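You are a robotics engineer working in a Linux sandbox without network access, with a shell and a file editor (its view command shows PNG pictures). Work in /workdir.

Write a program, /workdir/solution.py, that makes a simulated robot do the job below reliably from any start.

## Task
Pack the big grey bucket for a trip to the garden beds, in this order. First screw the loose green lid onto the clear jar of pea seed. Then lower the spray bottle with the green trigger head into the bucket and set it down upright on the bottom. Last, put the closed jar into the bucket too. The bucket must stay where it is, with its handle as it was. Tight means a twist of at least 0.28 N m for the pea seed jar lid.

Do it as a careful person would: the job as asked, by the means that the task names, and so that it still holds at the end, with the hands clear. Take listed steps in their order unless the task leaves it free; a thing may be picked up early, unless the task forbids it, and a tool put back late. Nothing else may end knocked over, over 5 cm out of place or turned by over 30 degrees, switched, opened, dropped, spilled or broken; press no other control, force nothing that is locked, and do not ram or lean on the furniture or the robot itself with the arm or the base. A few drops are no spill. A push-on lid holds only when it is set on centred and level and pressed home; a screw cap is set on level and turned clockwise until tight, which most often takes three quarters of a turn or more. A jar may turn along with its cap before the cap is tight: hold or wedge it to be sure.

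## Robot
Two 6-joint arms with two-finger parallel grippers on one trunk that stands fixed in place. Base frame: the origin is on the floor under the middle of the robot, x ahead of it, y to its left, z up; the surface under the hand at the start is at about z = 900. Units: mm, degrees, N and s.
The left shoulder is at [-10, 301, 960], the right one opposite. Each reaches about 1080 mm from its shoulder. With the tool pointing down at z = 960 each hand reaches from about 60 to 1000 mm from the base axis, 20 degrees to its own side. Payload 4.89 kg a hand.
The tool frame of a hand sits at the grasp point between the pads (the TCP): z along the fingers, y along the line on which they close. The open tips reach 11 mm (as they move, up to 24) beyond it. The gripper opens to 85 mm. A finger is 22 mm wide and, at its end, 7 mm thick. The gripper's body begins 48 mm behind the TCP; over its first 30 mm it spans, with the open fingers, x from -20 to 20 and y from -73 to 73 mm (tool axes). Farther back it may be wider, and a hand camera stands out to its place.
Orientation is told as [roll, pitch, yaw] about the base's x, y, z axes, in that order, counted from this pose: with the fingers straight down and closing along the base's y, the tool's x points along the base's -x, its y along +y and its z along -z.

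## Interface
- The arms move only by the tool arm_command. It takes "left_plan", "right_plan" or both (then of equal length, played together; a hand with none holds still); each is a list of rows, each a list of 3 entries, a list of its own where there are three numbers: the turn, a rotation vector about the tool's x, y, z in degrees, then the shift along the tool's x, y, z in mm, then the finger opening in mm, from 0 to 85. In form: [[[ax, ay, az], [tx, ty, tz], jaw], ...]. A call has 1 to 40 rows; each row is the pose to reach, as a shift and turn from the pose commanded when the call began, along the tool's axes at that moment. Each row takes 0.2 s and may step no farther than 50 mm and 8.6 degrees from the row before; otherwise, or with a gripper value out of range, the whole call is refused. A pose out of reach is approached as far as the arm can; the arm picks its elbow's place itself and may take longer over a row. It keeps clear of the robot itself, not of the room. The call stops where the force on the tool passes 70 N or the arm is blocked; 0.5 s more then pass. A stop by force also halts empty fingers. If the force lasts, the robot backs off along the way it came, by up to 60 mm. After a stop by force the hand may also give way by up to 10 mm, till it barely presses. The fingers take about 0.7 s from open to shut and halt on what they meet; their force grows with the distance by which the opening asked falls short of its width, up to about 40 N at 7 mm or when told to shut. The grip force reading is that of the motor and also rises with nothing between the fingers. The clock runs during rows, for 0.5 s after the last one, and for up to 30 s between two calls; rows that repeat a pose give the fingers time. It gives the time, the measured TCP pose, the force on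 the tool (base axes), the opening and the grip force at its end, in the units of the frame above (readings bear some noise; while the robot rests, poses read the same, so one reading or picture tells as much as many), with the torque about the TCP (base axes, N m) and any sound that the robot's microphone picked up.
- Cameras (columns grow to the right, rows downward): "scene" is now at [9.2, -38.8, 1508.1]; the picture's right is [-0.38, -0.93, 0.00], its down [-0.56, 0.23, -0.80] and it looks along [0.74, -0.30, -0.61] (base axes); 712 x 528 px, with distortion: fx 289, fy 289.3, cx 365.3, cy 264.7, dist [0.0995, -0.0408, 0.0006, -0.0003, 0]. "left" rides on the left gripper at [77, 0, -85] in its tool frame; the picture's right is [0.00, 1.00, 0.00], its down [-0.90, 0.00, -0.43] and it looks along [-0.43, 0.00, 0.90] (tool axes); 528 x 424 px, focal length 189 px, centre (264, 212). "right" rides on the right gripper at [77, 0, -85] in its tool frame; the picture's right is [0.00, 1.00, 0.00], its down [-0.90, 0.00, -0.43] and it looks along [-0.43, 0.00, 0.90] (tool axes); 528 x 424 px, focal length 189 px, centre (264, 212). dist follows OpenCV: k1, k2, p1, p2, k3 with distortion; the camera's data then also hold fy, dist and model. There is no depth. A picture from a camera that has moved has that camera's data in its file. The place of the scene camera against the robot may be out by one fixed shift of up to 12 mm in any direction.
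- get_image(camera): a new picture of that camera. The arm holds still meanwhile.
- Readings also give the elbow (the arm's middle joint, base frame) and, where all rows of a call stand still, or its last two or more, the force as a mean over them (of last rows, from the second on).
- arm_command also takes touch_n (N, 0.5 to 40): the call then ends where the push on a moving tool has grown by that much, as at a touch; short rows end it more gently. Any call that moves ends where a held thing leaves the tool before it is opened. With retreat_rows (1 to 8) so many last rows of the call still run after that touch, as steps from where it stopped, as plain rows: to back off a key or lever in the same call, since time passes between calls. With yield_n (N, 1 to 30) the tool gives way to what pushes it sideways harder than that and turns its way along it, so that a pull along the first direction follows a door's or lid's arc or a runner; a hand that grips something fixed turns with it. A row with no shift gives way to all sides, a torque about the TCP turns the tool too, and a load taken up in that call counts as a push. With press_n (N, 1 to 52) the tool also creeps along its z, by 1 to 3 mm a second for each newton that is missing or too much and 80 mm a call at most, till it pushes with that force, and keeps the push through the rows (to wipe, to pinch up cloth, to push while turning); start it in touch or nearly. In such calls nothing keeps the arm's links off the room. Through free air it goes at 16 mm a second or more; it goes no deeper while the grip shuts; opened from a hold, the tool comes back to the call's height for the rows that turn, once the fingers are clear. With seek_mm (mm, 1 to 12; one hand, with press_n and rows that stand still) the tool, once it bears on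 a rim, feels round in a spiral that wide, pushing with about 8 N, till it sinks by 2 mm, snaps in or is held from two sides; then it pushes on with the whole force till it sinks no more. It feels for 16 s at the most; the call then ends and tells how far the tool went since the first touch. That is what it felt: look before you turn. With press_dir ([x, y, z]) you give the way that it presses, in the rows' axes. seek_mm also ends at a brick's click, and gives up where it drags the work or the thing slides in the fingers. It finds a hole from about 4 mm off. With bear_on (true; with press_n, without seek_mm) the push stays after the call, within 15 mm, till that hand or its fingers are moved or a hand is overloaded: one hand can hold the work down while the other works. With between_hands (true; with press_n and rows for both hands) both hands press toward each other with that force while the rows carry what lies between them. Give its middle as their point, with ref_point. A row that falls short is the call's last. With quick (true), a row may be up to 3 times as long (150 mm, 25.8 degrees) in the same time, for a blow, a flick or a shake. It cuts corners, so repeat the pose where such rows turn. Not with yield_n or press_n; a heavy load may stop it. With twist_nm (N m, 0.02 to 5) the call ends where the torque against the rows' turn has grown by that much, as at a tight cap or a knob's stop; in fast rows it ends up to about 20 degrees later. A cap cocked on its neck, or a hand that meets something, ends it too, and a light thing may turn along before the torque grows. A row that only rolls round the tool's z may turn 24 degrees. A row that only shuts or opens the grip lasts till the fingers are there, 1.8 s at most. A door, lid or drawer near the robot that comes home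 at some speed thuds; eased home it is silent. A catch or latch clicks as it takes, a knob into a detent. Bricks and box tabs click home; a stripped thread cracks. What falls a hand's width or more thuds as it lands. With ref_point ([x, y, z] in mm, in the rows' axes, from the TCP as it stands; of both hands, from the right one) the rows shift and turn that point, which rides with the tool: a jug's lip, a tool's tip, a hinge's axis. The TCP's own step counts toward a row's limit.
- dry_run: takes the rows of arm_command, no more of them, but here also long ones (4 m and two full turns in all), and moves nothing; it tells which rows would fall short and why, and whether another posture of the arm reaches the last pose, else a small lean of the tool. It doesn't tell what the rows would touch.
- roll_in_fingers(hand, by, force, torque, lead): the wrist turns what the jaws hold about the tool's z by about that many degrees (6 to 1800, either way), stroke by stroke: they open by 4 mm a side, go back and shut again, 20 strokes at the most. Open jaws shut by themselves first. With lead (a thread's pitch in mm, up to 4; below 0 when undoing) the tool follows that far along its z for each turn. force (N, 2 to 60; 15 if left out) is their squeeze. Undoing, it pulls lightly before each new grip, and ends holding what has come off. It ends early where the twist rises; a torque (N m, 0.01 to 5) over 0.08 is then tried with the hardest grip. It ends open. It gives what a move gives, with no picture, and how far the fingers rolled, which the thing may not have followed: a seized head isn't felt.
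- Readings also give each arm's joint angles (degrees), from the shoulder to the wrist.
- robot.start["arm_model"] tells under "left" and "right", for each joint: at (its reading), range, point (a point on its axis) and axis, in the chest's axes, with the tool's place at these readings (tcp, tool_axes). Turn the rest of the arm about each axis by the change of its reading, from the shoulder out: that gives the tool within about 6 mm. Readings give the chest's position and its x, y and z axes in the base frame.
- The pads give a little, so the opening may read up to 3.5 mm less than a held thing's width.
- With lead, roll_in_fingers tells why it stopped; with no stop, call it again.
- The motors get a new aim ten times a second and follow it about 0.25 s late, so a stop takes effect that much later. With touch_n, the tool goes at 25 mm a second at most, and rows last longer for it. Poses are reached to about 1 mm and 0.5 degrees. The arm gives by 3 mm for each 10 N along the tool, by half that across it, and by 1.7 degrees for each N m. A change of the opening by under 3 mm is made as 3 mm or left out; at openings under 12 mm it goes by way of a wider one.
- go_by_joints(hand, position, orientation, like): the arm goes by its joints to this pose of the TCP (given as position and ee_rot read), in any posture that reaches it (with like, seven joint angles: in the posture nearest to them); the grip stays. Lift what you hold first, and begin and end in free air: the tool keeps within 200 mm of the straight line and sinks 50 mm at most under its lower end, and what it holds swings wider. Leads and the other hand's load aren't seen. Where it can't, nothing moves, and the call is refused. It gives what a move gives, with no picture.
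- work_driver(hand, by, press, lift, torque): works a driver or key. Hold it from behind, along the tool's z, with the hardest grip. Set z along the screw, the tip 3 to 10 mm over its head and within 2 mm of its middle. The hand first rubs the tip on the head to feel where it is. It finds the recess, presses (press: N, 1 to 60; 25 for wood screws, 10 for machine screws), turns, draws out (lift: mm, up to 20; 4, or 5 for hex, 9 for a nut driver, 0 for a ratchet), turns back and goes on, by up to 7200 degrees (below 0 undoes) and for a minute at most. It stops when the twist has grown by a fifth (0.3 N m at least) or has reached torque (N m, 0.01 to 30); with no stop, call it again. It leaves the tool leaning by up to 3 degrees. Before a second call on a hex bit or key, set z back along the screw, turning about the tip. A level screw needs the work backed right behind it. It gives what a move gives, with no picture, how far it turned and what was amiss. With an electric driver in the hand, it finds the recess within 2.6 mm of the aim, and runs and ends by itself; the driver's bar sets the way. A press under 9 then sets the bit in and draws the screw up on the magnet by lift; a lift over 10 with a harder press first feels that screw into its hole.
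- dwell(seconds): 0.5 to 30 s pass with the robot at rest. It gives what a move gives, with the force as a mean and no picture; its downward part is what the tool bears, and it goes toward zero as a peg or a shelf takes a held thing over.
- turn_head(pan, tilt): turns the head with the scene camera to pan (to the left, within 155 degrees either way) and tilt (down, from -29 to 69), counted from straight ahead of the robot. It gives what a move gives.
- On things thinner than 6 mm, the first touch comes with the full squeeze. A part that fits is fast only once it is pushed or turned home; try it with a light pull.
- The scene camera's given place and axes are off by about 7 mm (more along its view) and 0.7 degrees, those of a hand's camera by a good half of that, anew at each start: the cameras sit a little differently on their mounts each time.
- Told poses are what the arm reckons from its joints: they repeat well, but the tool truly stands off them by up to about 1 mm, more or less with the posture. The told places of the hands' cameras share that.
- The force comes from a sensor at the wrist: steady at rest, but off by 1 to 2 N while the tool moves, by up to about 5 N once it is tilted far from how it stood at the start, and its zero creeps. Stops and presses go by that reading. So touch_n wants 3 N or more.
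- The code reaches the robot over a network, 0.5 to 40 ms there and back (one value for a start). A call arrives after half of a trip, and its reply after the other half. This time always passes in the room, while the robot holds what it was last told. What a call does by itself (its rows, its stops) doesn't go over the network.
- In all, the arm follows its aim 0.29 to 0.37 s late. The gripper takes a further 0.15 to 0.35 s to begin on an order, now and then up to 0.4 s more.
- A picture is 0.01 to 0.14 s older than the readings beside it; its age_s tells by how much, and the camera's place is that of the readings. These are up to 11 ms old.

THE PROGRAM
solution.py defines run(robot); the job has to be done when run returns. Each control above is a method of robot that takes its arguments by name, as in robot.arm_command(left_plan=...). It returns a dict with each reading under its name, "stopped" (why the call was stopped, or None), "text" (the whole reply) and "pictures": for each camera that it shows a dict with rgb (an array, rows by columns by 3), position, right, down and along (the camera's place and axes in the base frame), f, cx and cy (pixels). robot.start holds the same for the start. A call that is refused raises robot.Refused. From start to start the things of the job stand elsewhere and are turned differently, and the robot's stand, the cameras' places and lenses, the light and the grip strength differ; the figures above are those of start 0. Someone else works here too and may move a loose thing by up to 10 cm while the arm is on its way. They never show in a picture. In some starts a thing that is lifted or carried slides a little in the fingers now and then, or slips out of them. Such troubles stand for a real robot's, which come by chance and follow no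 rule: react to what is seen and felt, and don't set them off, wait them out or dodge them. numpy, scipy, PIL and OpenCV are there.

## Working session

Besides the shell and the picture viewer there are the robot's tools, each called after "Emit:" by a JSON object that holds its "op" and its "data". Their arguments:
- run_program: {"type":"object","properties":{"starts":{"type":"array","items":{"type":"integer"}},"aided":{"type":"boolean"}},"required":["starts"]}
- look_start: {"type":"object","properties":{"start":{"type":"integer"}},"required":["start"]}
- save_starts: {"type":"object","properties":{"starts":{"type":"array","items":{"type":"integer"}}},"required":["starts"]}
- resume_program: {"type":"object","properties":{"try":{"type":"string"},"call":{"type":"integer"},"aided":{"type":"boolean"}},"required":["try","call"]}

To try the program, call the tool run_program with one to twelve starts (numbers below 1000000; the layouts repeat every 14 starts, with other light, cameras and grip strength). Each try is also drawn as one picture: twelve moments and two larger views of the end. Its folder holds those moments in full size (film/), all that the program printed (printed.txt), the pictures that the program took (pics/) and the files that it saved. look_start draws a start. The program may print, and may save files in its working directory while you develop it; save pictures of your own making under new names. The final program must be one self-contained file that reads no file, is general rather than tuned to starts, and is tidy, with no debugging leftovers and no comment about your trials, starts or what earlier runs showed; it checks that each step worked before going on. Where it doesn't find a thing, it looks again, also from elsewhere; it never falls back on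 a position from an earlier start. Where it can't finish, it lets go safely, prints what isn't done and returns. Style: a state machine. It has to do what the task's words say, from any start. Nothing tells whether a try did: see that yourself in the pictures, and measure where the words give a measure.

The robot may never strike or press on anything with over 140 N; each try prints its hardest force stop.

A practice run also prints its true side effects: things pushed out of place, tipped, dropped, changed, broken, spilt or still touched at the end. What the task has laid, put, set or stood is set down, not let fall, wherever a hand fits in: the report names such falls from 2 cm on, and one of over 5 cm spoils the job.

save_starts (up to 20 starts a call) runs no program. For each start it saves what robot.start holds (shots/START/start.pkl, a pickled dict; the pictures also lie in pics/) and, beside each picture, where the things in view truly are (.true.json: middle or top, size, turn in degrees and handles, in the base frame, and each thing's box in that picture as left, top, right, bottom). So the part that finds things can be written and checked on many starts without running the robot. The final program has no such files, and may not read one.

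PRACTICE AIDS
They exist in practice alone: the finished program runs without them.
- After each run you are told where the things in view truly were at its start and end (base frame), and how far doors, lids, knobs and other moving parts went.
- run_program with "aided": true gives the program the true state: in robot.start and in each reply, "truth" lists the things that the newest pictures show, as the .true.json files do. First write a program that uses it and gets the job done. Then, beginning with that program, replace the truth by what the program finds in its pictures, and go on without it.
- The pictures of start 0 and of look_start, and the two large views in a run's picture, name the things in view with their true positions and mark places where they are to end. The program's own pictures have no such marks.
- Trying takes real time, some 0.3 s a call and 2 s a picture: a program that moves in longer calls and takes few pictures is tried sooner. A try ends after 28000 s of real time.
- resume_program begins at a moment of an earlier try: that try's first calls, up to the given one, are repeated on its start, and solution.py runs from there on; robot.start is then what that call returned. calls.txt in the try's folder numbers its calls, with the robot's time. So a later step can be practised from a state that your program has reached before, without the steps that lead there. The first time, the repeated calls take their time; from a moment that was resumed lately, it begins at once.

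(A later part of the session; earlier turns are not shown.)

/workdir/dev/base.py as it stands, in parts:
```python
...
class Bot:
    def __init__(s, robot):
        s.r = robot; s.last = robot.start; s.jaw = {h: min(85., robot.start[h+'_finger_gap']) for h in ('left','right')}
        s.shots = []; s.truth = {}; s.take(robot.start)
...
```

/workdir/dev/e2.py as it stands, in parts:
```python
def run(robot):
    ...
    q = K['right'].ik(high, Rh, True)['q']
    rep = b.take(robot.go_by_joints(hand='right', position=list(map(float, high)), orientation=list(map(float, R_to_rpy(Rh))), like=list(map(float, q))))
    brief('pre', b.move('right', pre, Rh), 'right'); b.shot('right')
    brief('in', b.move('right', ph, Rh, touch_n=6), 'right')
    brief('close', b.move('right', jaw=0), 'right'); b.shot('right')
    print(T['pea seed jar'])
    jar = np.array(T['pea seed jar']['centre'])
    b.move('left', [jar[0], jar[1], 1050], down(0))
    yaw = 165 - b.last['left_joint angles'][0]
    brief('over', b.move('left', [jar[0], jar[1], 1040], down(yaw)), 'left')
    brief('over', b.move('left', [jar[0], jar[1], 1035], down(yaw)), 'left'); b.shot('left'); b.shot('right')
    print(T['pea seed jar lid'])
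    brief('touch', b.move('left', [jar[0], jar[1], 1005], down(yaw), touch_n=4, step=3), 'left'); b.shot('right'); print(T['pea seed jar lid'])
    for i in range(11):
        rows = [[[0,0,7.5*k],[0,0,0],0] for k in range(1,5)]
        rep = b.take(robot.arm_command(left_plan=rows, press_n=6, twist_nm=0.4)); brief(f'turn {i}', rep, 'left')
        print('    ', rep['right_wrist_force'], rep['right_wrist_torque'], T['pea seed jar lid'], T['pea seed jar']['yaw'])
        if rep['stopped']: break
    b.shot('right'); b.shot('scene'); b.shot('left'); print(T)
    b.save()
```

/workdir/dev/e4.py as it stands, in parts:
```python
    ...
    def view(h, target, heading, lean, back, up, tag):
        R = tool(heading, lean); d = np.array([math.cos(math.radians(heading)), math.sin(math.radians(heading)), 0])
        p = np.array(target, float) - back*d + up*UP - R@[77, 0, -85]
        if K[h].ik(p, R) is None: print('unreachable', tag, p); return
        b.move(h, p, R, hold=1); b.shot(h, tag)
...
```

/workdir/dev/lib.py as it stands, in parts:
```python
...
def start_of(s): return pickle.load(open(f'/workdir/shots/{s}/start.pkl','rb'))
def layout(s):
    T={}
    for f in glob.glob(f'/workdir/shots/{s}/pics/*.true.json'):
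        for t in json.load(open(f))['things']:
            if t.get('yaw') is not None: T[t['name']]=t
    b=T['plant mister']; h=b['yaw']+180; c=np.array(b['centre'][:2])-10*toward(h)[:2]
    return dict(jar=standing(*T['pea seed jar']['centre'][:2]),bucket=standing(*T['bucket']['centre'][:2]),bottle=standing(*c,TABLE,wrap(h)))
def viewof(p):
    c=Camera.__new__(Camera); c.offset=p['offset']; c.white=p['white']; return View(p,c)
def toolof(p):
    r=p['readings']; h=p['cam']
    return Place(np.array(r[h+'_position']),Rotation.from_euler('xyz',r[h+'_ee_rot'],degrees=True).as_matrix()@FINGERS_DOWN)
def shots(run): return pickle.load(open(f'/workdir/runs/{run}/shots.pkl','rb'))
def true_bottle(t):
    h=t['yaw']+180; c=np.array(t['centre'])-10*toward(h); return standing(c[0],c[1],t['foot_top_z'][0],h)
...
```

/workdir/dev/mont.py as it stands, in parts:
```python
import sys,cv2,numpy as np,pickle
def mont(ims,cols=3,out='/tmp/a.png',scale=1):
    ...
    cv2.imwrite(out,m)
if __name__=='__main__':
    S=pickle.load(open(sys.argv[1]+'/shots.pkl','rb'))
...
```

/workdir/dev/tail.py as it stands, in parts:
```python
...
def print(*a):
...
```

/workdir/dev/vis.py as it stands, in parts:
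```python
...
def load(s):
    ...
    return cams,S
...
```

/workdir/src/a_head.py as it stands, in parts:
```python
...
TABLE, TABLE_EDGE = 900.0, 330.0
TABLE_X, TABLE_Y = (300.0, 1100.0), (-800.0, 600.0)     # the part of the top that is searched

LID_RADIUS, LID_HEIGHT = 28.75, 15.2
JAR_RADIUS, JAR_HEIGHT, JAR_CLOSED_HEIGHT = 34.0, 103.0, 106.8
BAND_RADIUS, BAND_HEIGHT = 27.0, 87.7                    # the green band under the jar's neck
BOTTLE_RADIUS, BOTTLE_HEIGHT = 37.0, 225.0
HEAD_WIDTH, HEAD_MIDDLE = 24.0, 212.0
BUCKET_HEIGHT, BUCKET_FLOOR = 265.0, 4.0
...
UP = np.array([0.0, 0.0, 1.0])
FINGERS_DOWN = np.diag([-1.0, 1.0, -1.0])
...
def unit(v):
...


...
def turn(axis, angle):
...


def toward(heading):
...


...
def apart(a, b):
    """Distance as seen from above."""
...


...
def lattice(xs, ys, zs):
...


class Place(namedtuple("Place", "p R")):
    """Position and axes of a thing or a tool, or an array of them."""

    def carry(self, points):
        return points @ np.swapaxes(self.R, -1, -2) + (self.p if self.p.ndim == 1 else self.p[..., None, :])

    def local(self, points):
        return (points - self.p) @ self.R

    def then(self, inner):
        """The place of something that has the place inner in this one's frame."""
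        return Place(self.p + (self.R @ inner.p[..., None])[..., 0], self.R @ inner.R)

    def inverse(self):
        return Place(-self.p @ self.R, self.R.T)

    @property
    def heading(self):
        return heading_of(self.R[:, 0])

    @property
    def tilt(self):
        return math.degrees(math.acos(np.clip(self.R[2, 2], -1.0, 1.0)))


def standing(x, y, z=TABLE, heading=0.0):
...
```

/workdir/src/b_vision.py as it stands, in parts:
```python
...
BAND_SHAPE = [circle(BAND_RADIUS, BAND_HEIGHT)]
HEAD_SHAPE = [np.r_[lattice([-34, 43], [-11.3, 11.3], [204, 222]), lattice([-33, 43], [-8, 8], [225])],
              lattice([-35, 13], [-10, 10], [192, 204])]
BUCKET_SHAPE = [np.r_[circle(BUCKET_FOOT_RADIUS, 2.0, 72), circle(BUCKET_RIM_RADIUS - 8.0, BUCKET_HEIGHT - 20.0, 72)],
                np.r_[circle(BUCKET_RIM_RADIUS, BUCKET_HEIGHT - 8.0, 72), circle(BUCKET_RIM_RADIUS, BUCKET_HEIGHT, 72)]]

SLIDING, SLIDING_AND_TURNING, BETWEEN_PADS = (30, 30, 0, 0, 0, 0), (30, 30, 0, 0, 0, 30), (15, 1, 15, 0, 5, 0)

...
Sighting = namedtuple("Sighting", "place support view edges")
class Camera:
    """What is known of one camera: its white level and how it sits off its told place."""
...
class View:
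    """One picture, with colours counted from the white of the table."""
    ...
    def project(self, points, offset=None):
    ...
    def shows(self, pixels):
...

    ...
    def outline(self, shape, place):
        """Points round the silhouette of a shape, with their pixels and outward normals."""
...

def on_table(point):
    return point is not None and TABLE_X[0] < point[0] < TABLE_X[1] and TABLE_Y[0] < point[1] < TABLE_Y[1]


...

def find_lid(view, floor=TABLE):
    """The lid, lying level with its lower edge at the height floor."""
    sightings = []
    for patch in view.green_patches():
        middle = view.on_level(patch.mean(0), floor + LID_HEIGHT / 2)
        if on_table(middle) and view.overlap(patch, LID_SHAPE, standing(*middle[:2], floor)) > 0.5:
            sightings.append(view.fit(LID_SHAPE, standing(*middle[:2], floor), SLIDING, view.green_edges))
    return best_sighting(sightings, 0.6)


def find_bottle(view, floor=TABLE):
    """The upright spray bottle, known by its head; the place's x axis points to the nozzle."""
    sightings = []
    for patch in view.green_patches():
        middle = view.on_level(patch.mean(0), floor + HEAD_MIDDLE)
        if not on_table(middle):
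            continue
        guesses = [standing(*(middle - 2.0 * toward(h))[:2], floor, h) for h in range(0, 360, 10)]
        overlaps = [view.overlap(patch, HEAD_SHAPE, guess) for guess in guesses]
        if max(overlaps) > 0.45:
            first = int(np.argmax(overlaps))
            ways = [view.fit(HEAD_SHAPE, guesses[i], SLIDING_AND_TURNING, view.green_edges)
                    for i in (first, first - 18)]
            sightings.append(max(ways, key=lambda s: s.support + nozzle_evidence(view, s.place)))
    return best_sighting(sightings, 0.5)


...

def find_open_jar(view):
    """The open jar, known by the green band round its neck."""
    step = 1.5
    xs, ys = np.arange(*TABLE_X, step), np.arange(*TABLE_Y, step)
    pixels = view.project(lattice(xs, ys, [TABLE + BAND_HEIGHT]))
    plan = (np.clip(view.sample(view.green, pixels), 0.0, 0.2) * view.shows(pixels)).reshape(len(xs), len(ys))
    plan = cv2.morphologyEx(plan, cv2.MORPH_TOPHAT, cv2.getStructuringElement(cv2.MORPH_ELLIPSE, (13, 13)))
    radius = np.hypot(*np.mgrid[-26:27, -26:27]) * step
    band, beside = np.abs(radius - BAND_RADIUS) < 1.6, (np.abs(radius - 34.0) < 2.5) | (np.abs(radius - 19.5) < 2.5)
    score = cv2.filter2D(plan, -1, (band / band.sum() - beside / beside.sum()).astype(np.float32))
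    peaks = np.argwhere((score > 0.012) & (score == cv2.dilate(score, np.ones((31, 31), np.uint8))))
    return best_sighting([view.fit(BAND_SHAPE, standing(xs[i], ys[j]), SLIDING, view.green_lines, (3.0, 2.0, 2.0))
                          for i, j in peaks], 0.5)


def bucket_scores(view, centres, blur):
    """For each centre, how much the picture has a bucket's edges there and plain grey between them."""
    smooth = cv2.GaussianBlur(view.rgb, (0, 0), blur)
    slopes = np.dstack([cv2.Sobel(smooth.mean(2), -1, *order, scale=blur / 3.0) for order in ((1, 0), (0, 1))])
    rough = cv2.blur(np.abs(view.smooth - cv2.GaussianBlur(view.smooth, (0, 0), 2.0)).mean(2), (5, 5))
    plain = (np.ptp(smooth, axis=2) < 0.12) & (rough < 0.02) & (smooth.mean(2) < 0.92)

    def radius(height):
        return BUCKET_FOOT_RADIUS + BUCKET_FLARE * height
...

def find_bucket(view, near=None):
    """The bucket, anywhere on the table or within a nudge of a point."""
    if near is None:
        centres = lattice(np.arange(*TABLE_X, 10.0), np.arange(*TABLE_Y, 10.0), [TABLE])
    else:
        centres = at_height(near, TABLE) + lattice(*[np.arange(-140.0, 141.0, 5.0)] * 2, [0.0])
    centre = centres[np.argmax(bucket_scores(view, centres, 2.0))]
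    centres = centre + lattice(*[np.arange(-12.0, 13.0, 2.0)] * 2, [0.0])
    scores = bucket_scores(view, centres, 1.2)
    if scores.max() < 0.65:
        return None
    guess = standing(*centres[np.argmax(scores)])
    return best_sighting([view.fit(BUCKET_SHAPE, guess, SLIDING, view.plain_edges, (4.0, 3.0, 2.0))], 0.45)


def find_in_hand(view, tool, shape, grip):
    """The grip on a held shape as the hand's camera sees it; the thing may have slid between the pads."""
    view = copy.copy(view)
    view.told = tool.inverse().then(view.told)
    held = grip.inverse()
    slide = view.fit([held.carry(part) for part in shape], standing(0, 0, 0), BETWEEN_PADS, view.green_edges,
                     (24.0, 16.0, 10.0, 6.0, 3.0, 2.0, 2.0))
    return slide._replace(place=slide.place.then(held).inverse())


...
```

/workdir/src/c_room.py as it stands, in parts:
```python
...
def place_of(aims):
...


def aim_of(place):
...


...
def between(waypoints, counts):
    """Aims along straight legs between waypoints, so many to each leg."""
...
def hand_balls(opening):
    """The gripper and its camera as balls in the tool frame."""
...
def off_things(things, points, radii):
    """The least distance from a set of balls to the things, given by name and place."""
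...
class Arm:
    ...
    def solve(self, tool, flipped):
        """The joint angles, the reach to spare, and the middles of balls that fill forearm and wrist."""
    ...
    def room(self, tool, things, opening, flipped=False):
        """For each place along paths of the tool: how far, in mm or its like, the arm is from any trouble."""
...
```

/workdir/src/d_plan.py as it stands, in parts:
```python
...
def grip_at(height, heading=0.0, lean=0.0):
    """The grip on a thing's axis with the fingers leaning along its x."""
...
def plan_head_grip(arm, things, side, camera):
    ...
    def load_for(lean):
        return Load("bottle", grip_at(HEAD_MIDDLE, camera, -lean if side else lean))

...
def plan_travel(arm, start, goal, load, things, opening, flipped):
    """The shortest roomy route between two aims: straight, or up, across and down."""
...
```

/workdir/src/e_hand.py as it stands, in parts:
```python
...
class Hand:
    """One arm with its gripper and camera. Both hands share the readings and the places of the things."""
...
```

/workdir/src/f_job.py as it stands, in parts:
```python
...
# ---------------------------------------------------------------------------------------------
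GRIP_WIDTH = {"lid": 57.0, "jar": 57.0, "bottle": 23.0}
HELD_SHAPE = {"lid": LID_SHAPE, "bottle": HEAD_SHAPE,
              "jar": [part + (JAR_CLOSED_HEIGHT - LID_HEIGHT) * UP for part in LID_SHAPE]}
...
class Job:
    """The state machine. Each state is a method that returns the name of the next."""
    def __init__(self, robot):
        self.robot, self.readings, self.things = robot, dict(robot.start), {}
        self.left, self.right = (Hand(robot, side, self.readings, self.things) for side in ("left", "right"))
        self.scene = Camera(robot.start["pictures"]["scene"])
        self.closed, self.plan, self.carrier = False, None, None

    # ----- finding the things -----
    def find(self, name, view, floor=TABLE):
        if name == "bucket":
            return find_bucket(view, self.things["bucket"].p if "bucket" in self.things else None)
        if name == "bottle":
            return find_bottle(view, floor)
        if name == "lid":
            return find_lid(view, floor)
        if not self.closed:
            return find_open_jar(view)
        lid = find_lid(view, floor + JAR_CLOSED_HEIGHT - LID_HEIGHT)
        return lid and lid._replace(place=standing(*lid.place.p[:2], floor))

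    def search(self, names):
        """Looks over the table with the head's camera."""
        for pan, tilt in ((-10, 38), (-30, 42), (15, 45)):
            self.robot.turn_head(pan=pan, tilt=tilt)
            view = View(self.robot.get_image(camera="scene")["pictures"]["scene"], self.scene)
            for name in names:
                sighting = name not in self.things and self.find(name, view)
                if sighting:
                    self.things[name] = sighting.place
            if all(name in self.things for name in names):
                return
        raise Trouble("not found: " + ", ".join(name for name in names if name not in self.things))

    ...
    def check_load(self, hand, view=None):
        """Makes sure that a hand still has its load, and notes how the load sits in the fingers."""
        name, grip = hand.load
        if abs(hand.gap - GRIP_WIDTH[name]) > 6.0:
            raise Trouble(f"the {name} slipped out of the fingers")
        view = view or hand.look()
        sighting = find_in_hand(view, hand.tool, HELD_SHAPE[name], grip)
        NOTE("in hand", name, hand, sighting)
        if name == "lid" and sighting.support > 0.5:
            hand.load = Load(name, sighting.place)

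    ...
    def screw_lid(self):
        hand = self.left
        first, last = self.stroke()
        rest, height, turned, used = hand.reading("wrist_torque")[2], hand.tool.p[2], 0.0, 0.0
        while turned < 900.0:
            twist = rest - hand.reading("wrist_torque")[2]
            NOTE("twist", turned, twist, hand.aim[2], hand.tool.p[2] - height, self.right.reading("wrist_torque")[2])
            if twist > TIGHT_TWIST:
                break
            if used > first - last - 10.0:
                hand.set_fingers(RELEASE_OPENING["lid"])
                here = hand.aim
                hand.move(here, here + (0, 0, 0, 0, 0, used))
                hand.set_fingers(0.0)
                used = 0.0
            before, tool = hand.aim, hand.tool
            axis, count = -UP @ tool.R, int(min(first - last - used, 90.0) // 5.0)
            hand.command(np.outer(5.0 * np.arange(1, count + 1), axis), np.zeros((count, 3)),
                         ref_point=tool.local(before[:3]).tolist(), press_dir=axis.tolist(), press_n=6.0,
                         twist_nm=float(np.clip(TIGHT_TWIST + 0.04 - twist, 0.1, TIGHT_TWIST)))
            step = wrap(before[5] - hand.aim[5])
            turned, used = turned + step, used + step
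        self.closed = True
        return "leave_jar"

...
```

View /tmp/a.png

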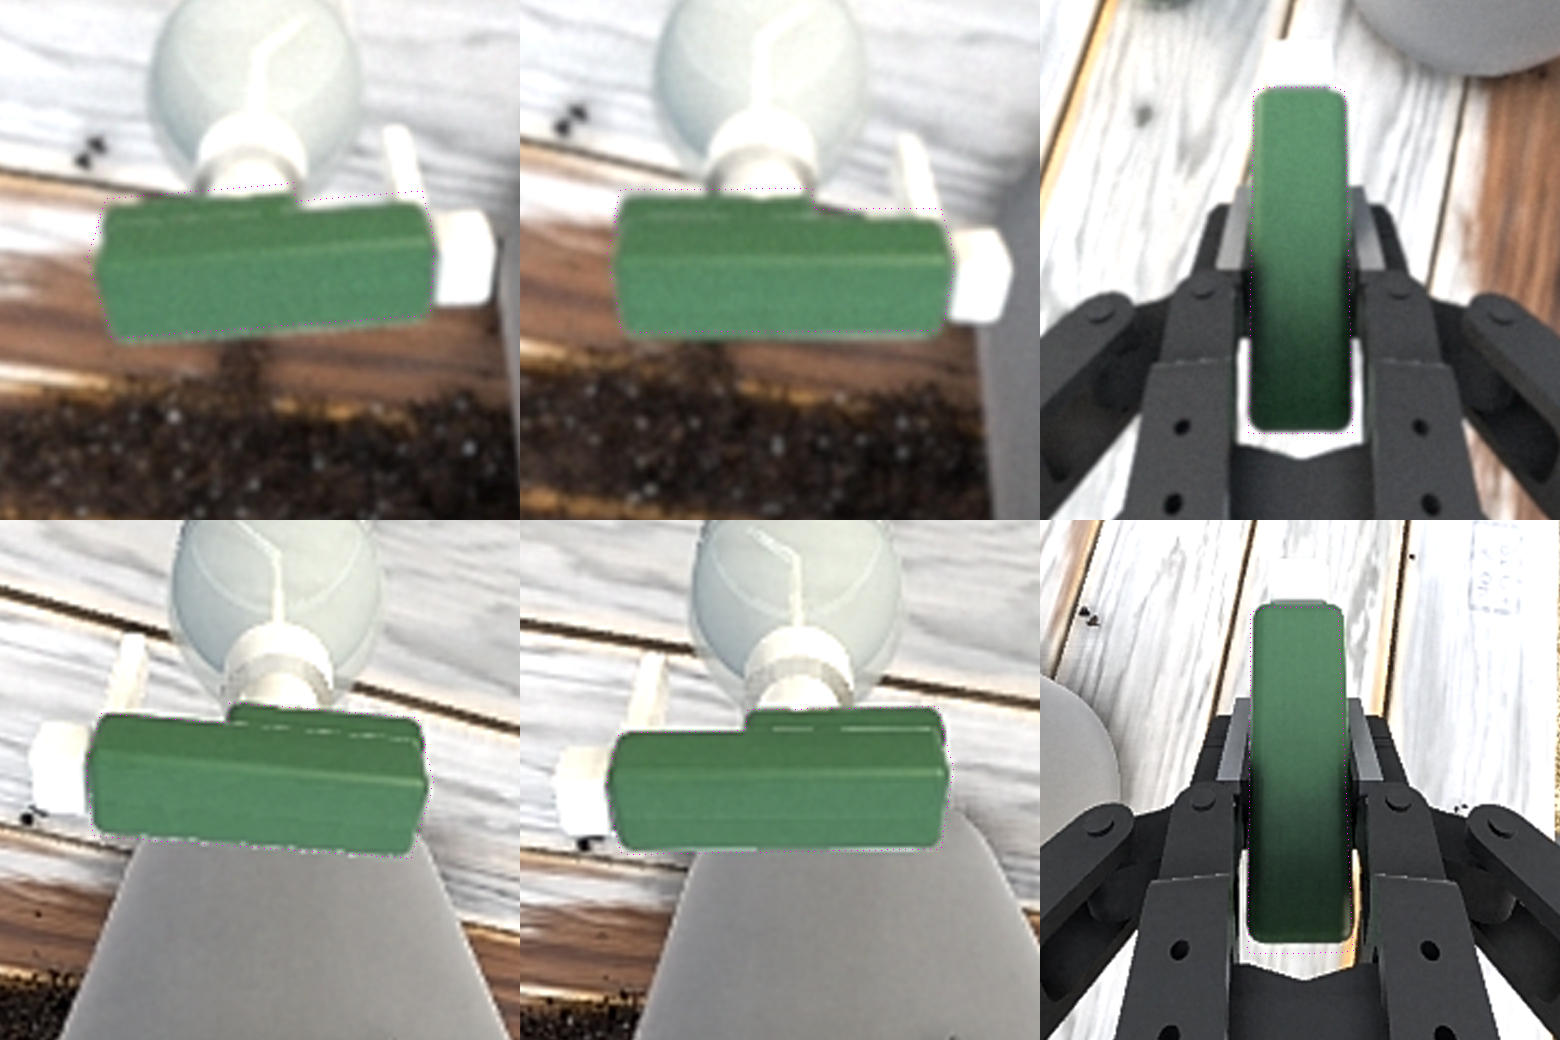

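```bash
cd /workdir && cat > /tmp/t.py <<'E'
exec(open('/workdir/dev/lib.py').read())
np.set_printoptions(precision=2)
D=unit(np.array([d for d in lattice(*[[-1,0,1]]*3) if d.any()]))
def rounded(lo,hi,r): return (lattice(*zip(np.add(lo,r),np.subtract(hi,r)))[:,None]+r*D).reshape(-1,3)
def head(x): return [rounded((x[0],-x[2],x[3]),(x[1],x[2],225),x[4]), rounded((x[5],-x[7],x[8]),(x[6],x[7],210),x[4])]
data=[]
for run in sorted(glob.glob('/workdir/runs/01[01]_*')):
    for p in shots(run.split('/')[-1]):
        if p['cam']=='right' and 'bottle' in p['truth'] and p['truth']['bottle']['tilt']==0 and p['offset'].any():
            v=viewof(p); T=true_bottle(p['truth']['bottle'])
            if np.linalg.norm(v.eye().p-T.p-212*UP)<260 and v.shows(v.project(T.p+212*UP)) and abs(v.project(T.p+212*UP)[0]-264)<120: data.append((run[-10:],p,v,T))
print(len(data))
x=np.array([-35,44,12,203,3,-36,13,11,191.])
for it in range(3):
    obs=[]
    for run,p,v,T in data:
        s=v.fit(head(x),T,(30,30,0,0,0,30),v.green_edges)
        if s.support>0.4: obs.append((v,T,s))
    def sd(v,shape,place,pix):
        ds=[]
        for part in shape:
            h=cv2.convexHull(v.project(place.carry(part)).astype(np.float32))[:,0].astype(float)
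            e=np.roll(h,-1,0)-h; n=unit(np.c_[e[:,1],-e[:,0]]+1e-12)
            ds.append(((pix[:,None]-h)*n).sum(-1).max(1))
        return np.min(ds,0)
    def f(u):
        out=[(u[:9]-x)/3]
        for k,(v,T,s) in enumerate(obs):
            d=u[9+4*k:13+4*k]; pl=Place(T.p+d[:3],turn(UP,d[3])@T.R)
            out+= [sd(v,head(u[:9]),pl,s.edges.pixels)*0.6,d/np.array([1,1,0.7,0.7])]
        return np.concatenate(out)
    r=least_squares(f,np.r_[x,np.zeros(4*len(obs))],diff_step=None,x_scale=1,jac=lambda u:np.array([(f(u+0.05*e)-f(u-0.05*e))/0.1 for e in np.eye(len(u))]).T,max_nfev=6,loss='soft_l1',f_scale=0.3)
    x=r.x[:9]; print(x,len(obs),np.mean([s.support for _,_,s in obs]))
for run,p,v,T in data:
    if p['load'][0]:
        tool=toolof(p); g=Place(*p['load'][1])
        for sh in (HEAD_SHAPE,head(x)):
            s=find_in_hand(v,tool,sh,g); print(run,aim_of(T.inverse().then(tool.then(s.place.inverse()))),round(s.support,2))
p=shots('010_start3')[22]; v=viewof(p); tool=toolof(p); s=find_in_hand(v,tool,head(x),Place(*p['load'][1])); print(aim_of(tool.then(Place(*p['load'][1]).inverse()).inverse().then(tool.then(s.place.inverse()))),s.support)
E
python3 /tmp/t.py
```

```text
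22
[-33.83  43.81  11.52 204.35   3.42 -35.13  13.86  10.09 191.45] 22 0.8519698592395087
[-33.44  44.14  11.6  204.59   3.57 -35.18  13.94   9.68 191.  ] 22 0.9003556103096927
[-33.59  44.11  11.61 204.59   3.66 -35.22  13.92   9.58 190.68] 22 0.903096682187772
010_start3 [22.29 -0.73  1.13 -0.18 -5.97 -0.21] 0.69
010_start3 [ 8.49 -0.65  0.26 -0.17 -2.41 -0.22] 0.76
011_start2 [18.76 -1.37  1.32 -0.2  -4.8  -0.52] 0.56
011_start2 [-3.66 -1.1   1.89 -0.14  1.24 -0.53] 0.81
011_start2 [20.19 -1.38  0.95 -0.2  -5.01 -0.52] 0.61
011_start2 [-2.58 -1.07  1.42 -0.14  1.11 -0.53] 0.84
011_start2 [-36.91   1.06   4.58   0.43  10.72  -0.62] 0.55
011_start2 [-10.17   0.64   1.01   0.35   3.26  -0.64] 0.74
[ 36.13   0.33 -18.03   0.   -10.32   0.  ] 0.70625
```

```bash
cd /workdir && python3 - <<'E'
s=open('src/a_head.py').read()
s=s.replace('''class Place(''','''def rounded_box(low, high, radius):
    directions = unit(np.array([d for d in lattice(*[(-1, 0, 1)] * 3) if d.any()]))
    corners = lattice(*zip(np.add(low, radius), np.subtract(high, radius)))
    return (corners[:, None] + radius * directions).reshape(-1, 3)


class Place(''')
open('src/a_head.py','w').write(s)

s=open('src/b_vision.py').read()
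i=s.index('HEAD_SHAPE = '); j=s.index('BUCKET_SHAPE = ')
s=s[:i]+'''HEAD_SHAPE = [rounded_box((-33.6, -11.6, 204.6), (44.1, 11.6, BOTTLE_HEIGHT), 3.6),
              rounded_box((-35.2, -9.6, 190.7), (13.9, 9.6, 210.0), 3.6)]
'''+s[j:]
s=s.replace('''SLIDING, SLIDING_AND_TURNING, BETWEEN_PADS = (30, 30, 0, 0, 0, 0), (30, 30, 0, 0, 0, 30), (15, 1, 15, 0, 5, 0)''',
'''# How freely a fit may shift along x, y, z and turn about them.
SLIDING, SLIDING_AND_TURNING = (30, 30, 0, 0, 0, 0), (30, 30, 0, 0, 0, 30)
BETWEEN_PADS, BETWEEN_PADS_AND_TIPPING = (15, 1, 15, 0, 0, 0), (15, 1, 15, 0, 5, 0)''')
s=s.replace('''def on_table(point):
    return point is not None and TABLE_X[0] < point[0] < TABLE_X[1] and TABLE_Y[0] < point[1] < TABLE_Y[1]
''','''def region(near):
    """The lower and upper x, y to search: the table, or the part of it near a point."""
    if near is None:
        return TABLE_TOP
    return np.clip(near[:2] + np.array([[-NEARBY], [NEARBY]]), *TABLE_TOP)


def within(point, bounds):
    return point is not None and np.all((bounds[0] < point[:2]) & (point[:2] < bounds[1]))
''')
s=s.replace("def find_lid(view, floor=TABLE):","def find_lid(view, bounds, floor):").replace("def find_bottle(view, floor=TABLE):","def find_bottle(view, bounds, floor):")
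s=s.replace("on_table(middle)","within(middle, bounds)")
s=s.replace("def find_open_jar(view):","def find_open_jar(view, bounds, floor):")
s=s.replace("xs, ys = np.arange(*TABLE_X, step), np.arange(*TABLE_Y, step)","xs, ys = (np.arange(low, high, step) for low, high in bounds.T)")
s=s.replace("[TABLE + BAND_HEIGHT]","[floor + BAND_HEIGHT]").replace("standing(xs[i], ys[j]), SLIDING, view.green_lines, (3.0, 2.0, 2.0))\n                          for i, j in peaks], 0.5)","standing(xs[i], ys[j], floor), SLIDING, view.green_lines, (3, 2, 2))\n                          for i, j in peaks], 0.5)")
s=s.replace('''def bucket_scores''','''def find_closed_jar(view, bounds, floor):
    """The upright jar, known by the lid on it."""
    lid = find_lid(view, bounds, floor + JAR_CLOSED_HEIGHT - LID_HEIGHT)
    return lid and lid._replace(place=standing(*lid.place.p[:2], floor))


def bucket_scores''')
i=s.index('def find_bucket'); j=s.index('    centre = centres[np.argmax')
s=s[:i]+'''def find_bucket(view, bounds, floor):
    """The upright bucket, known by its outline."""
    step = 10.0 if np.ptp(bounds) > 1000.0 or np.ptp(bounds, axis=0).max() > 2.0 * NEARBY else 5.0
    centres = lattice(*(np.arange(low, high, step) for low, high in bounds.T), [floor])
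'''.replace("np.ptp(bounds) > 1000.0 or np.ptp(bounds, axis=0).max() > 2.0 * NEARBY","bounds is TABLE_TOP")+s[j:]
s=s.replace("def find_in_hand(view, tool, shape, grip):","def find_in_hand(view, tool, grip, shape, freedom):").replace("standing(0, 0, 0), BETWEEN_PADS, view","standing(0, 0, 0), freedom, view")
open('src/b_vision.py','w').write(s)
s=open('src/a_head.py').read()
s=s.replace("TABLE_X, TABLE_Y = (300.0, 1100.0), (-800.0, 600.0)     # the part of the top that is searched","TABLE_TOP = np.array([[300.0, -800.0], [1100.0, 600.0]])  # the corners of the part that is searched\nNEARBY = 170.0                                           # how far from its last place a thing is looked for")
s=s.replace("HEAD_WIDTH, HEAD_MIDDLE = 24.0, 212.0","HEAD_MIDDLE, HEAD_GRIP = 212.0, 203.0")
open('src/a_head.py','w').write(s)
s=open('src/d_plan.py').read()
s=s.replace("grip_at(HEAD_MIDDLE, camera","grip_at(HEAD_GRIP, camera")
open('src/d_plan.py','w').write(s)
E
cat > dev/stub.py <<'E'
"""Kinematic stand-in for the robot with perfect sight: checks the planning only."""
exec(open('/workdir/dev/lib.py').read())
import traceback
LIDS={5:(600,230)}
class Refused(Exception): pass
class Fake:
    Refused=Refused
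    def __init__(s,start,T):
        s.start=start; s.T=T; s.n=0; s.t=0; s.job=None; s.worst={}
        s.arm={h:Arm(start,h) for h in ('left','right')}; s.flip=dict(left=False,right=False); s.gap=dict(left=85.,right=85.)
        s.tool={h:Place(np.array(start[h+'_position']),Rotation.from_euler('xyz',start[h+'_ee_rot'],degrees=True).as_matrix()@FINGERS_DOWN) for h in s.arm}
        s.held=dict(left=None,right=None); s.twist=0; s.turned=0
    def rep(s,stopped=None):
        r=dict(stopped=stopped,text='',pictures=s.start['pictures']); s.n+=1
        for h,t in s.tool.items():
            r[h+'_position']=t.p.tolist(); r[h+'_ee_rot']=Rotation.from_matrix(t.R@FINGERS_DOWN).as_euler('xyz',degrees=True).tolist()
            r[h+'_finger_gap']=s.gap[h]; r[h+'_joint angles']=s.arm[h].solve(t,s.flip[h])[0].tolist()
            r[h+'_wrist_torque']=[0,0,s.twist*(1 if h=='right' else -1)]; r[h+'_wrist_force']=[0,0,0]
        return r
    def get_image(s,camera): return s.rep()
    def turn_head(s,**k): return s.rep()
    def go_by_joints(s,hand,position,orientation,like):
        s.tool[hand]=Place(np.array(position),Rotation.from_euler('xyz',orientation,degrees=True).as_matrix()@FINGERS_DOWN); s.flip[hand]=like[5]<0; return s.rep()
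    def arm_command(s,left_plan=None,right_plan=None,**k):
        h='left' if left_plan else 'right'; rows=left_plan or right_plan; t0=s.tool[h]; assert len(rows)<=40
        pw=np.zeros(3); pd=np.zeros(3); q0=s.arm[h].solve(t0,s.flip[h])[0]
        for w,d,g in rows:
            assert np.linalg.norm(np.subtract(d,pd))<=50 and np.linalg.norm(np.subtract(w,pw))<=8.6,(w,pw,d,pd); pw,pd=w,d; s.t+=0.2
            t=t0.then(Place(np.array(d),turn(w,1.0))); q,spare,_=s.arm[h].solve(t,s.flip[h])
            if spare<0 or abs(q[6])>175 or abs(q[6]-q0[6])>90: return s.rep()
            q0=q; s.tool[h]=t
            if s.held[h]:
                name,grip=s.held[h]; s.T[name]=t.then(grip.inverse())
                if 'twist_nm' in k:
                    s.turned+=5; s.tool[h]=Place(t.p-UP*0.06,t.R); t0=Place(t0.p-UP*0.06,t0.R)
                    if s.turned>=265: s.twist=0.5; s.T['lid']=standing(*s.T['jar'].p[:2],991.6); return s.rep('the torque grew')
                elif 'touch_n' in k:
                    floor=994.5 if name=='lid' and apart(s.T['lid'].p,s.T['jar'].p)<30 else 904 if apart(s.T[name].p,s.T['bucket'].p)<100 else 900
                    if s.T[name].p[2]<floor+0.5: return s.rep('touch')
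            if g>0: s.gap[h]=g; s.held[h]=None
            elif s.gap[h] not in (57.,24.,67.6):
                name=min([n for n in s.T if n!='bucket'],key=lambda n:apart(s.T[n].p,t.p)+(0 if n!='lid' else 5 if h=='right' or s.twist else -5))
                if s.flip[h]: s.gap[h]=67.6
                else: s.gap[h]=24. if name=='bottle' else 57.; s.held[h]=(name,s.T[name].inverse().then(t))
                if name=='jar' and not s.flip[h]: s.T.pop('lid',None)
        return s.rep()
def NOTE(tag,*a):
    if tag=='state': F.state=a[0]
    if tag=='plan': F.plans.append([round(float(x),1) if isinstance(x,float) else x for x in a if not isinstance(x,np.ndarray)])
    if VERBOSE and tag not in('in hand','twist'): print('  ',tag,*[x for x in a if not isinstance(x,Job)])
def _find(self,name,view,*a,**k):
    P=F.T[name]; return Sighting(standing(*P.p,P.heading if name=='bottle' else 0),1.0,view,None)
Job.find=_find
View.__init__=lambda s,p,c: None
View.adjust=lambda s,e,p,f,k: p
View.fit=lambda s,sh,g,*a: Sighting(g,1.0,s,None)
Camera.__init__=lambda s,p: None
def calibrate(*a): pass
def find_in_hand(view,tool,grip,*a): return Sighting(grip,1.0,view,None)
def trial(s,jitter=0,seed=0,verbose=False):
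    global F,VERBOSE; VERBOSE=verbose
    T=layout(s); T['lid']=standing(*LIDS.get(s%14,(600,180))); rng=np.random.default_rng(seed*100+s); what=''
    if jitter:
        R=dict(jar=34,lid=29,bottle=57,bucket=150)
        while True:
            n=rng.choice(['jar','bottle','lid','jar','bottle','bucket'][:5+(jitter>1)]); d=rng.uniform(50,100)*toward(rng.uniform(0,360)); p=T[n].p+d
            if p[0]>385 and all(apart(p,T[m].p)>R[n]+R[m]+25 for m in T if m!=n): break
        T[n]=standing(*p,T[n].heading+rng.uniform(-40,40)); what=f'{n} {p[:2]}'
    F=Fake(start_of(s),T); F.plans=[]; job=Job(F); t=time.time()
    try: job.run(); res=''
    except Exception: res=F.state+' '+' '.join(l.strip() for l in traceback.format_exc().split('\n')[-14:] if l.startswith(('    self','    hand','Trouble','Ass','    sight')))[-260:] if not verbose else traceback.format_exc()
    print(s,seed,what,'calls',F.n,'cpu',round(time.time()-t),F.plans,res,flush=True)
if __name__=='__main__':
    if len(sys.argv)>4: trial(*map(int,sys.argv[1:4]),True)
    else:
        for seed in range(int(sys.argv[3])):
            for s in range(int(sys.argv[1]),14,2): trial(s,int(sys.argv[2]),seed)
E
python3 - <<'E'
s=open('/workdir/src/f_job.py').read()
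i=s.index('    def find(self'); j=s.index('    def search')
s=s[:i]+'''    def find(self, name, view, floor=TABLE):
        finder = {"bucket": find_bucket, "bottle": find_bottle, "lid": find_lid,
                  "jar": find_closed_jar if self.closed else find_open_jar}[name]
        return finder(view, region(self.things[name].p if name in self.things else None), floor)

'''+s[j:]
s=s.replace("find_in_hand(view, hand.tool, HELD_SHAPE[name], grip)","find_in_hand(view, hand.tool, grip, HELD_SHAPE[name], BETWEEN_PADS)").replace('"bottle": 23.0','"bottle": 24.0')
open('/workdir/src/f_job.py','w').write(s)
E
cat > dev/both.sh <<'E'
#!/bin/bash
cd /workdir; (OMP_NUM_THREADS=1 python3 dev/stub.py 0 $1 $2 > /tmp/o0 2>&1 & OMP_NUM_THREADS=1 python3 dev/stub.py 1 $1 $2 > /tmp/o1 2>&1; wait); cat /tmp/o0 /tmp/o1
E
chmod +x dev/both.sh; dev/both.sh 0 1
```

```text
0 0  calls 125 cpu 8 [[10.7], ['right', 13.7]] 
2 0  calls 123 cpu 8 [[14.2], ['right', 14.0]] 
4 0  calls 74 cpu 6 [[13.9]] take_bottle self.take(hand, self.plan.load, 60.0) hand.travel(aim_of(Place(tool.p - back, tool.R @ FINGERS_DOWN))) Trouble: the right arm has no clear way to go
6 0  calls 119 cpu 8 [[13.8], ['right', 15.2]] 
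8 0  calls 45 cpu 1 [] hold_jar hand.travel(approach(heading)[0]) Trouble: the right arm has no clear way to go
10 0  calls 31 cpu 1 [] take_lid self.take(hand, max(loads, key=lambda load: min(hand.room(above, load).min(), 20.0)), 78.0) hand.travel(aim_of(Place(tool.p - back, tool.R @ FINGERS_DOWN))) Trouble: the left arm has no clear way to go
12 0  calls 133 cpu 8 [[14.4], ['right', 13.8]] 
1 0  calls 133 cpu 8 [[11.8], ['left', 15.2]] 
3 0  calls 142 cpu 8 [[14.2], ['right', 11.4]] 
5 0  calls 133 cpu 8 [[14.2], ['right', 13.7]] 
7 0  calls 74 cpu 6 [[13.2]] take_bottle self.take(hand, self.plan.load, 60.0) hand.travel(aim_of(Place(tool.p - back, tool.R @ FINGERS_DOWN))) Trouble: the right arm has no clear way to go
9 0  calls 135 cpu 8 [[14.2], ['right', 11.2]] 
11 0  calls 126 cpu 9 [[14.4], ['right', 14.0]] 
13 0  calls 122 cpu 8 [[14.4], ['right', 14.2]] 
```

```bash
cd /workdir && cat > /tmp/t.py <<'E'
import sys; sys.argv=['x']; __name__='m'
exec(open('/workdir/dev/stub.py').read())
_tr=Hand.travel
def explain(hand,aims):
    tool=place_of(aims).then(hand.load.grip); q,spare,links=hand.arm.solve(tool,hand.flipped); r=hand.room(aims); i=int(np.argmin(r))
    hb=hand_balls(85); pts=np.concatenate([tool.carry(hb[:,:3]),links],-2)[i]; rad=np.r_[hb[:,3],np.full(links.shape[-2],48)]
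    print('   worst',i,r[i].round(1),aims[i],'q',q[i],'spare',spare[i].round(),'trunk',(np.hypot(pts[:,0],pts[:,1])-rad).min().round(),{n:float(off_things({n:t},pts,rad).round()) for n,t in hand.things.items()})
def tr(self,*goals):
    try: _tr(self,*goals)
    except Trouble:
        print('from',self.aim,'to',goals[0]); explain(self,np.array([self.aim])); explain(self,np.array([goals[0]]))
        p=plan_travel(self.arm,self.aim,goals[0],self.load,self.things,85,self.flipped); print(p.path); explain(self,between(p.path,(8,24,8))); raise
Hand.travel=tr
for s in (4,8,10,7): trial(s)
E
python3 /tmp/t.py
```

```text
from [ 755.5 -579.7 1214.1    5.5  -19.2   16. ] to [ 768.7 -598.4 1159.    20.3    5.8  -74. ]
   worst 0 75.3 [ 755.5 -579.7 1214.1    5.5  -19.2   16. ] q [-28.5  19.8  -0.   62.   96.3  76.1 -42.8] spare 116.0 trunk 475.0 {'bucket': 256.0, 'bottle': 75.0, 'jar': 544.0}
   worst 0 1.2 [ 768.7 -598.4 1159.    20.3    5.8  -74. ] q [-29.6  48.   -0.   16.8  49.4  75.4  42.4] spare 9.0 trunk 618.0 {'bucket': 291.0, 'bottle': 35.0, 'jar': 522.0}
[[ 755.5 -579.7 1214.1    5.5  -19.2   16. ]
 [ 651.2 -555.7 1214.1    5.5  -19.2   16. ]
 [ 662.4 -571.7 1159.    20.3    5.8  -74. ]
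 [ 768.7 -598.4 1159.    20.3    5.8  -74. ]]
   worst 40 1.2 [ 768.7 -598.4 1159.    20.3    5.8  -74. ] q [-29.6  48.   -0.   16.8  49.4  75.4  42.4] spare 9.0 trunk 618.0 {'bucket': 291.0, 'bottle': 35.0, 'jar': 522.0}
4 0  calls 74 cpu 6 [[13.9]] take_bottle self.take(hand, self.plan.load, 60.0) hand.travel(aim_of(Place(tool.p - back, tool.R @ FINGERS_DOWN)))
from [ 540.  -330.  1350.    37.6  -80.7 -155. ] to [ 301.4 -111.  1050.    44.5  -77.1  210. ]
   worst 0 34.2 [ 540.  -330.  1350.    37.6  -80.7 -155. ] q [-33.6 -21.   -0.   96.6 -16.3 -31.4  -1.6] spare 97.0 trunk 294.0 {'bucket': 290.0, 'bottle': 224.0, 'lid': 608.0, 'jar': 390.0}
   worst 0 27.9 [ 301.4 -111.  1050.    44.5  -77.1  210. ] q [ 35.7 -30.3   0.  146.5  25.1 -95.7   0.1] spare 27.0 trunk 201.0 {'bucket': 365.0, 'bottle': 370.0, 'lid': 389.0, 'jar': 78.0}
[[ 540.  -330.  1350.    37.6  -80.7 -155. ]
 [ 540.  -330.  1350.    37.6  -80.7 -155. ]
 [ 301.4 -111.  1050.    44.5  -77.1 -510. ]
 [ 301.4 -111.  1050.    44.5  -77.1 -510. ]]
   worst 32 -555.3 [ 301.4 -111.  1050.    44.5  -77.1 -510. ] q [ 35.7 -30.3   0.  146.5  25.1 -95.7   0.1] spare 27.0 trunk 201.0 {'bucket': 365.0, 'bottle': 370.0, 'lid': 389.0, 'jar': 78.0}
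8 0  calls 45 cpu 1 [] hold_jar hand.travel(approach(heading)[0])
from [ 564.7  195.7 1079.7   -6.1  -13.7  -24. ] to [600.  180.  983.5   0.    0.    0. ]
   worst 0 36.8 [ 564.7  195.7 1079.7   -6.1  -13.7  -24. ] q [  8.1  -0.8  -0.  105.  118.7  85.9 -15.4] spare 319.0 trunk 376.0 {'bucket': 37.0, 'bottle': 438.0, 'jar': 167.0, 'lid': 155.0}
   worst 0 -9.7 [600.  180.  983.5   0.    0.    0. ] q [ 10.9  15.2  -0.   96.5 111.6  90.   10.9] spare 272.0 trunk 386.0 {'bucket': -10.0, 'bottle': 425.0, 'jar': 150.0, 'lid': 60.0}
[[ 564.7  195.7 1079.7   -6.1  -13.7  -24. ]
 [ 489.   229.4 1079.7   -6.1  -13.7  -24. ]
 [ 519.   216.  1050.     0.     0.    -0. ]
 [ 600.   180.   983.5    0.     0.    -0. ]]
   worst 40 -9.7 [600.  180.  983.5   0.    0.   -0. ] q [ 10.9  15.2  -0.   96.5 111.6  90.   10.9] spare 272.0 trunk 386.0 {'bucket': -10.0, 'bottle': 425.0, 'jar': 150.0, 'lid': 60.0}
10 0  calls 31 cpu 1 [] take_lid self.take(hand, max(loads, key=lambda load: min(hand.room(above, load).min(), 20.0)), 78.0) hand.travel(aim_of(Place(tool.p - back, tool.R @ FINGERS_DOWN)))
from [ 741.5 -472.8 1214.1   15.6  -12.6   51.1] to [ 763.2 -474.1 1160.1    7.    16.5  -23. ]
   worst 0 75.3 [ 741.5 -472.8 1214.1   15.6  -12.6   51.1] q [-22.6  19.4  -0.   60.3  85.5  70.8 -72.7] spare 110.0 trunk 463.0 {'bucket': 214.0, 'bottle': 75.0, 'jar': 425.0}
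   worst 0 -5.8 [ 763.2 -474.1 1160.1    7.    16.5  -23. ] q [-16.1  49.9  -0.   11.6  43.6  87.9   6.6] spare 4.0 trunk 584.0 {'bucket': 181.0, 'bottle': 36.0, 'jar': 422.0}
[[ 741.5 -472.8 1214.1   15.6  -12.6   51.1]
 [ 639.2 -464.9 1214.1   15.6  -12.6   51.1]
 [ 657.7 -466.  1200.     7.    16.5  -23. ]
 [ 763.2 -474.1 1160.1    7.    16.5  -23. ]]
   worst 40 -5.8 [ 763.2 -474.1 1160.1    7.    16.5  -23. ] q [-16.1  49.9  -0.   11.6  43.6  87.9   6.6] spare 4.0 trunk 584.0 {'bucket': 181.0, 'bottle': 36.0, 'jar': 422.0}
7 0  calls 74 cpu 6 [[13.2]] take_bottle self.take(hand, self.plan.load, 60.0) hand.travel(aim_of(Place(tool.p - back, tool.R @ FINGERS_DOWN)))
```

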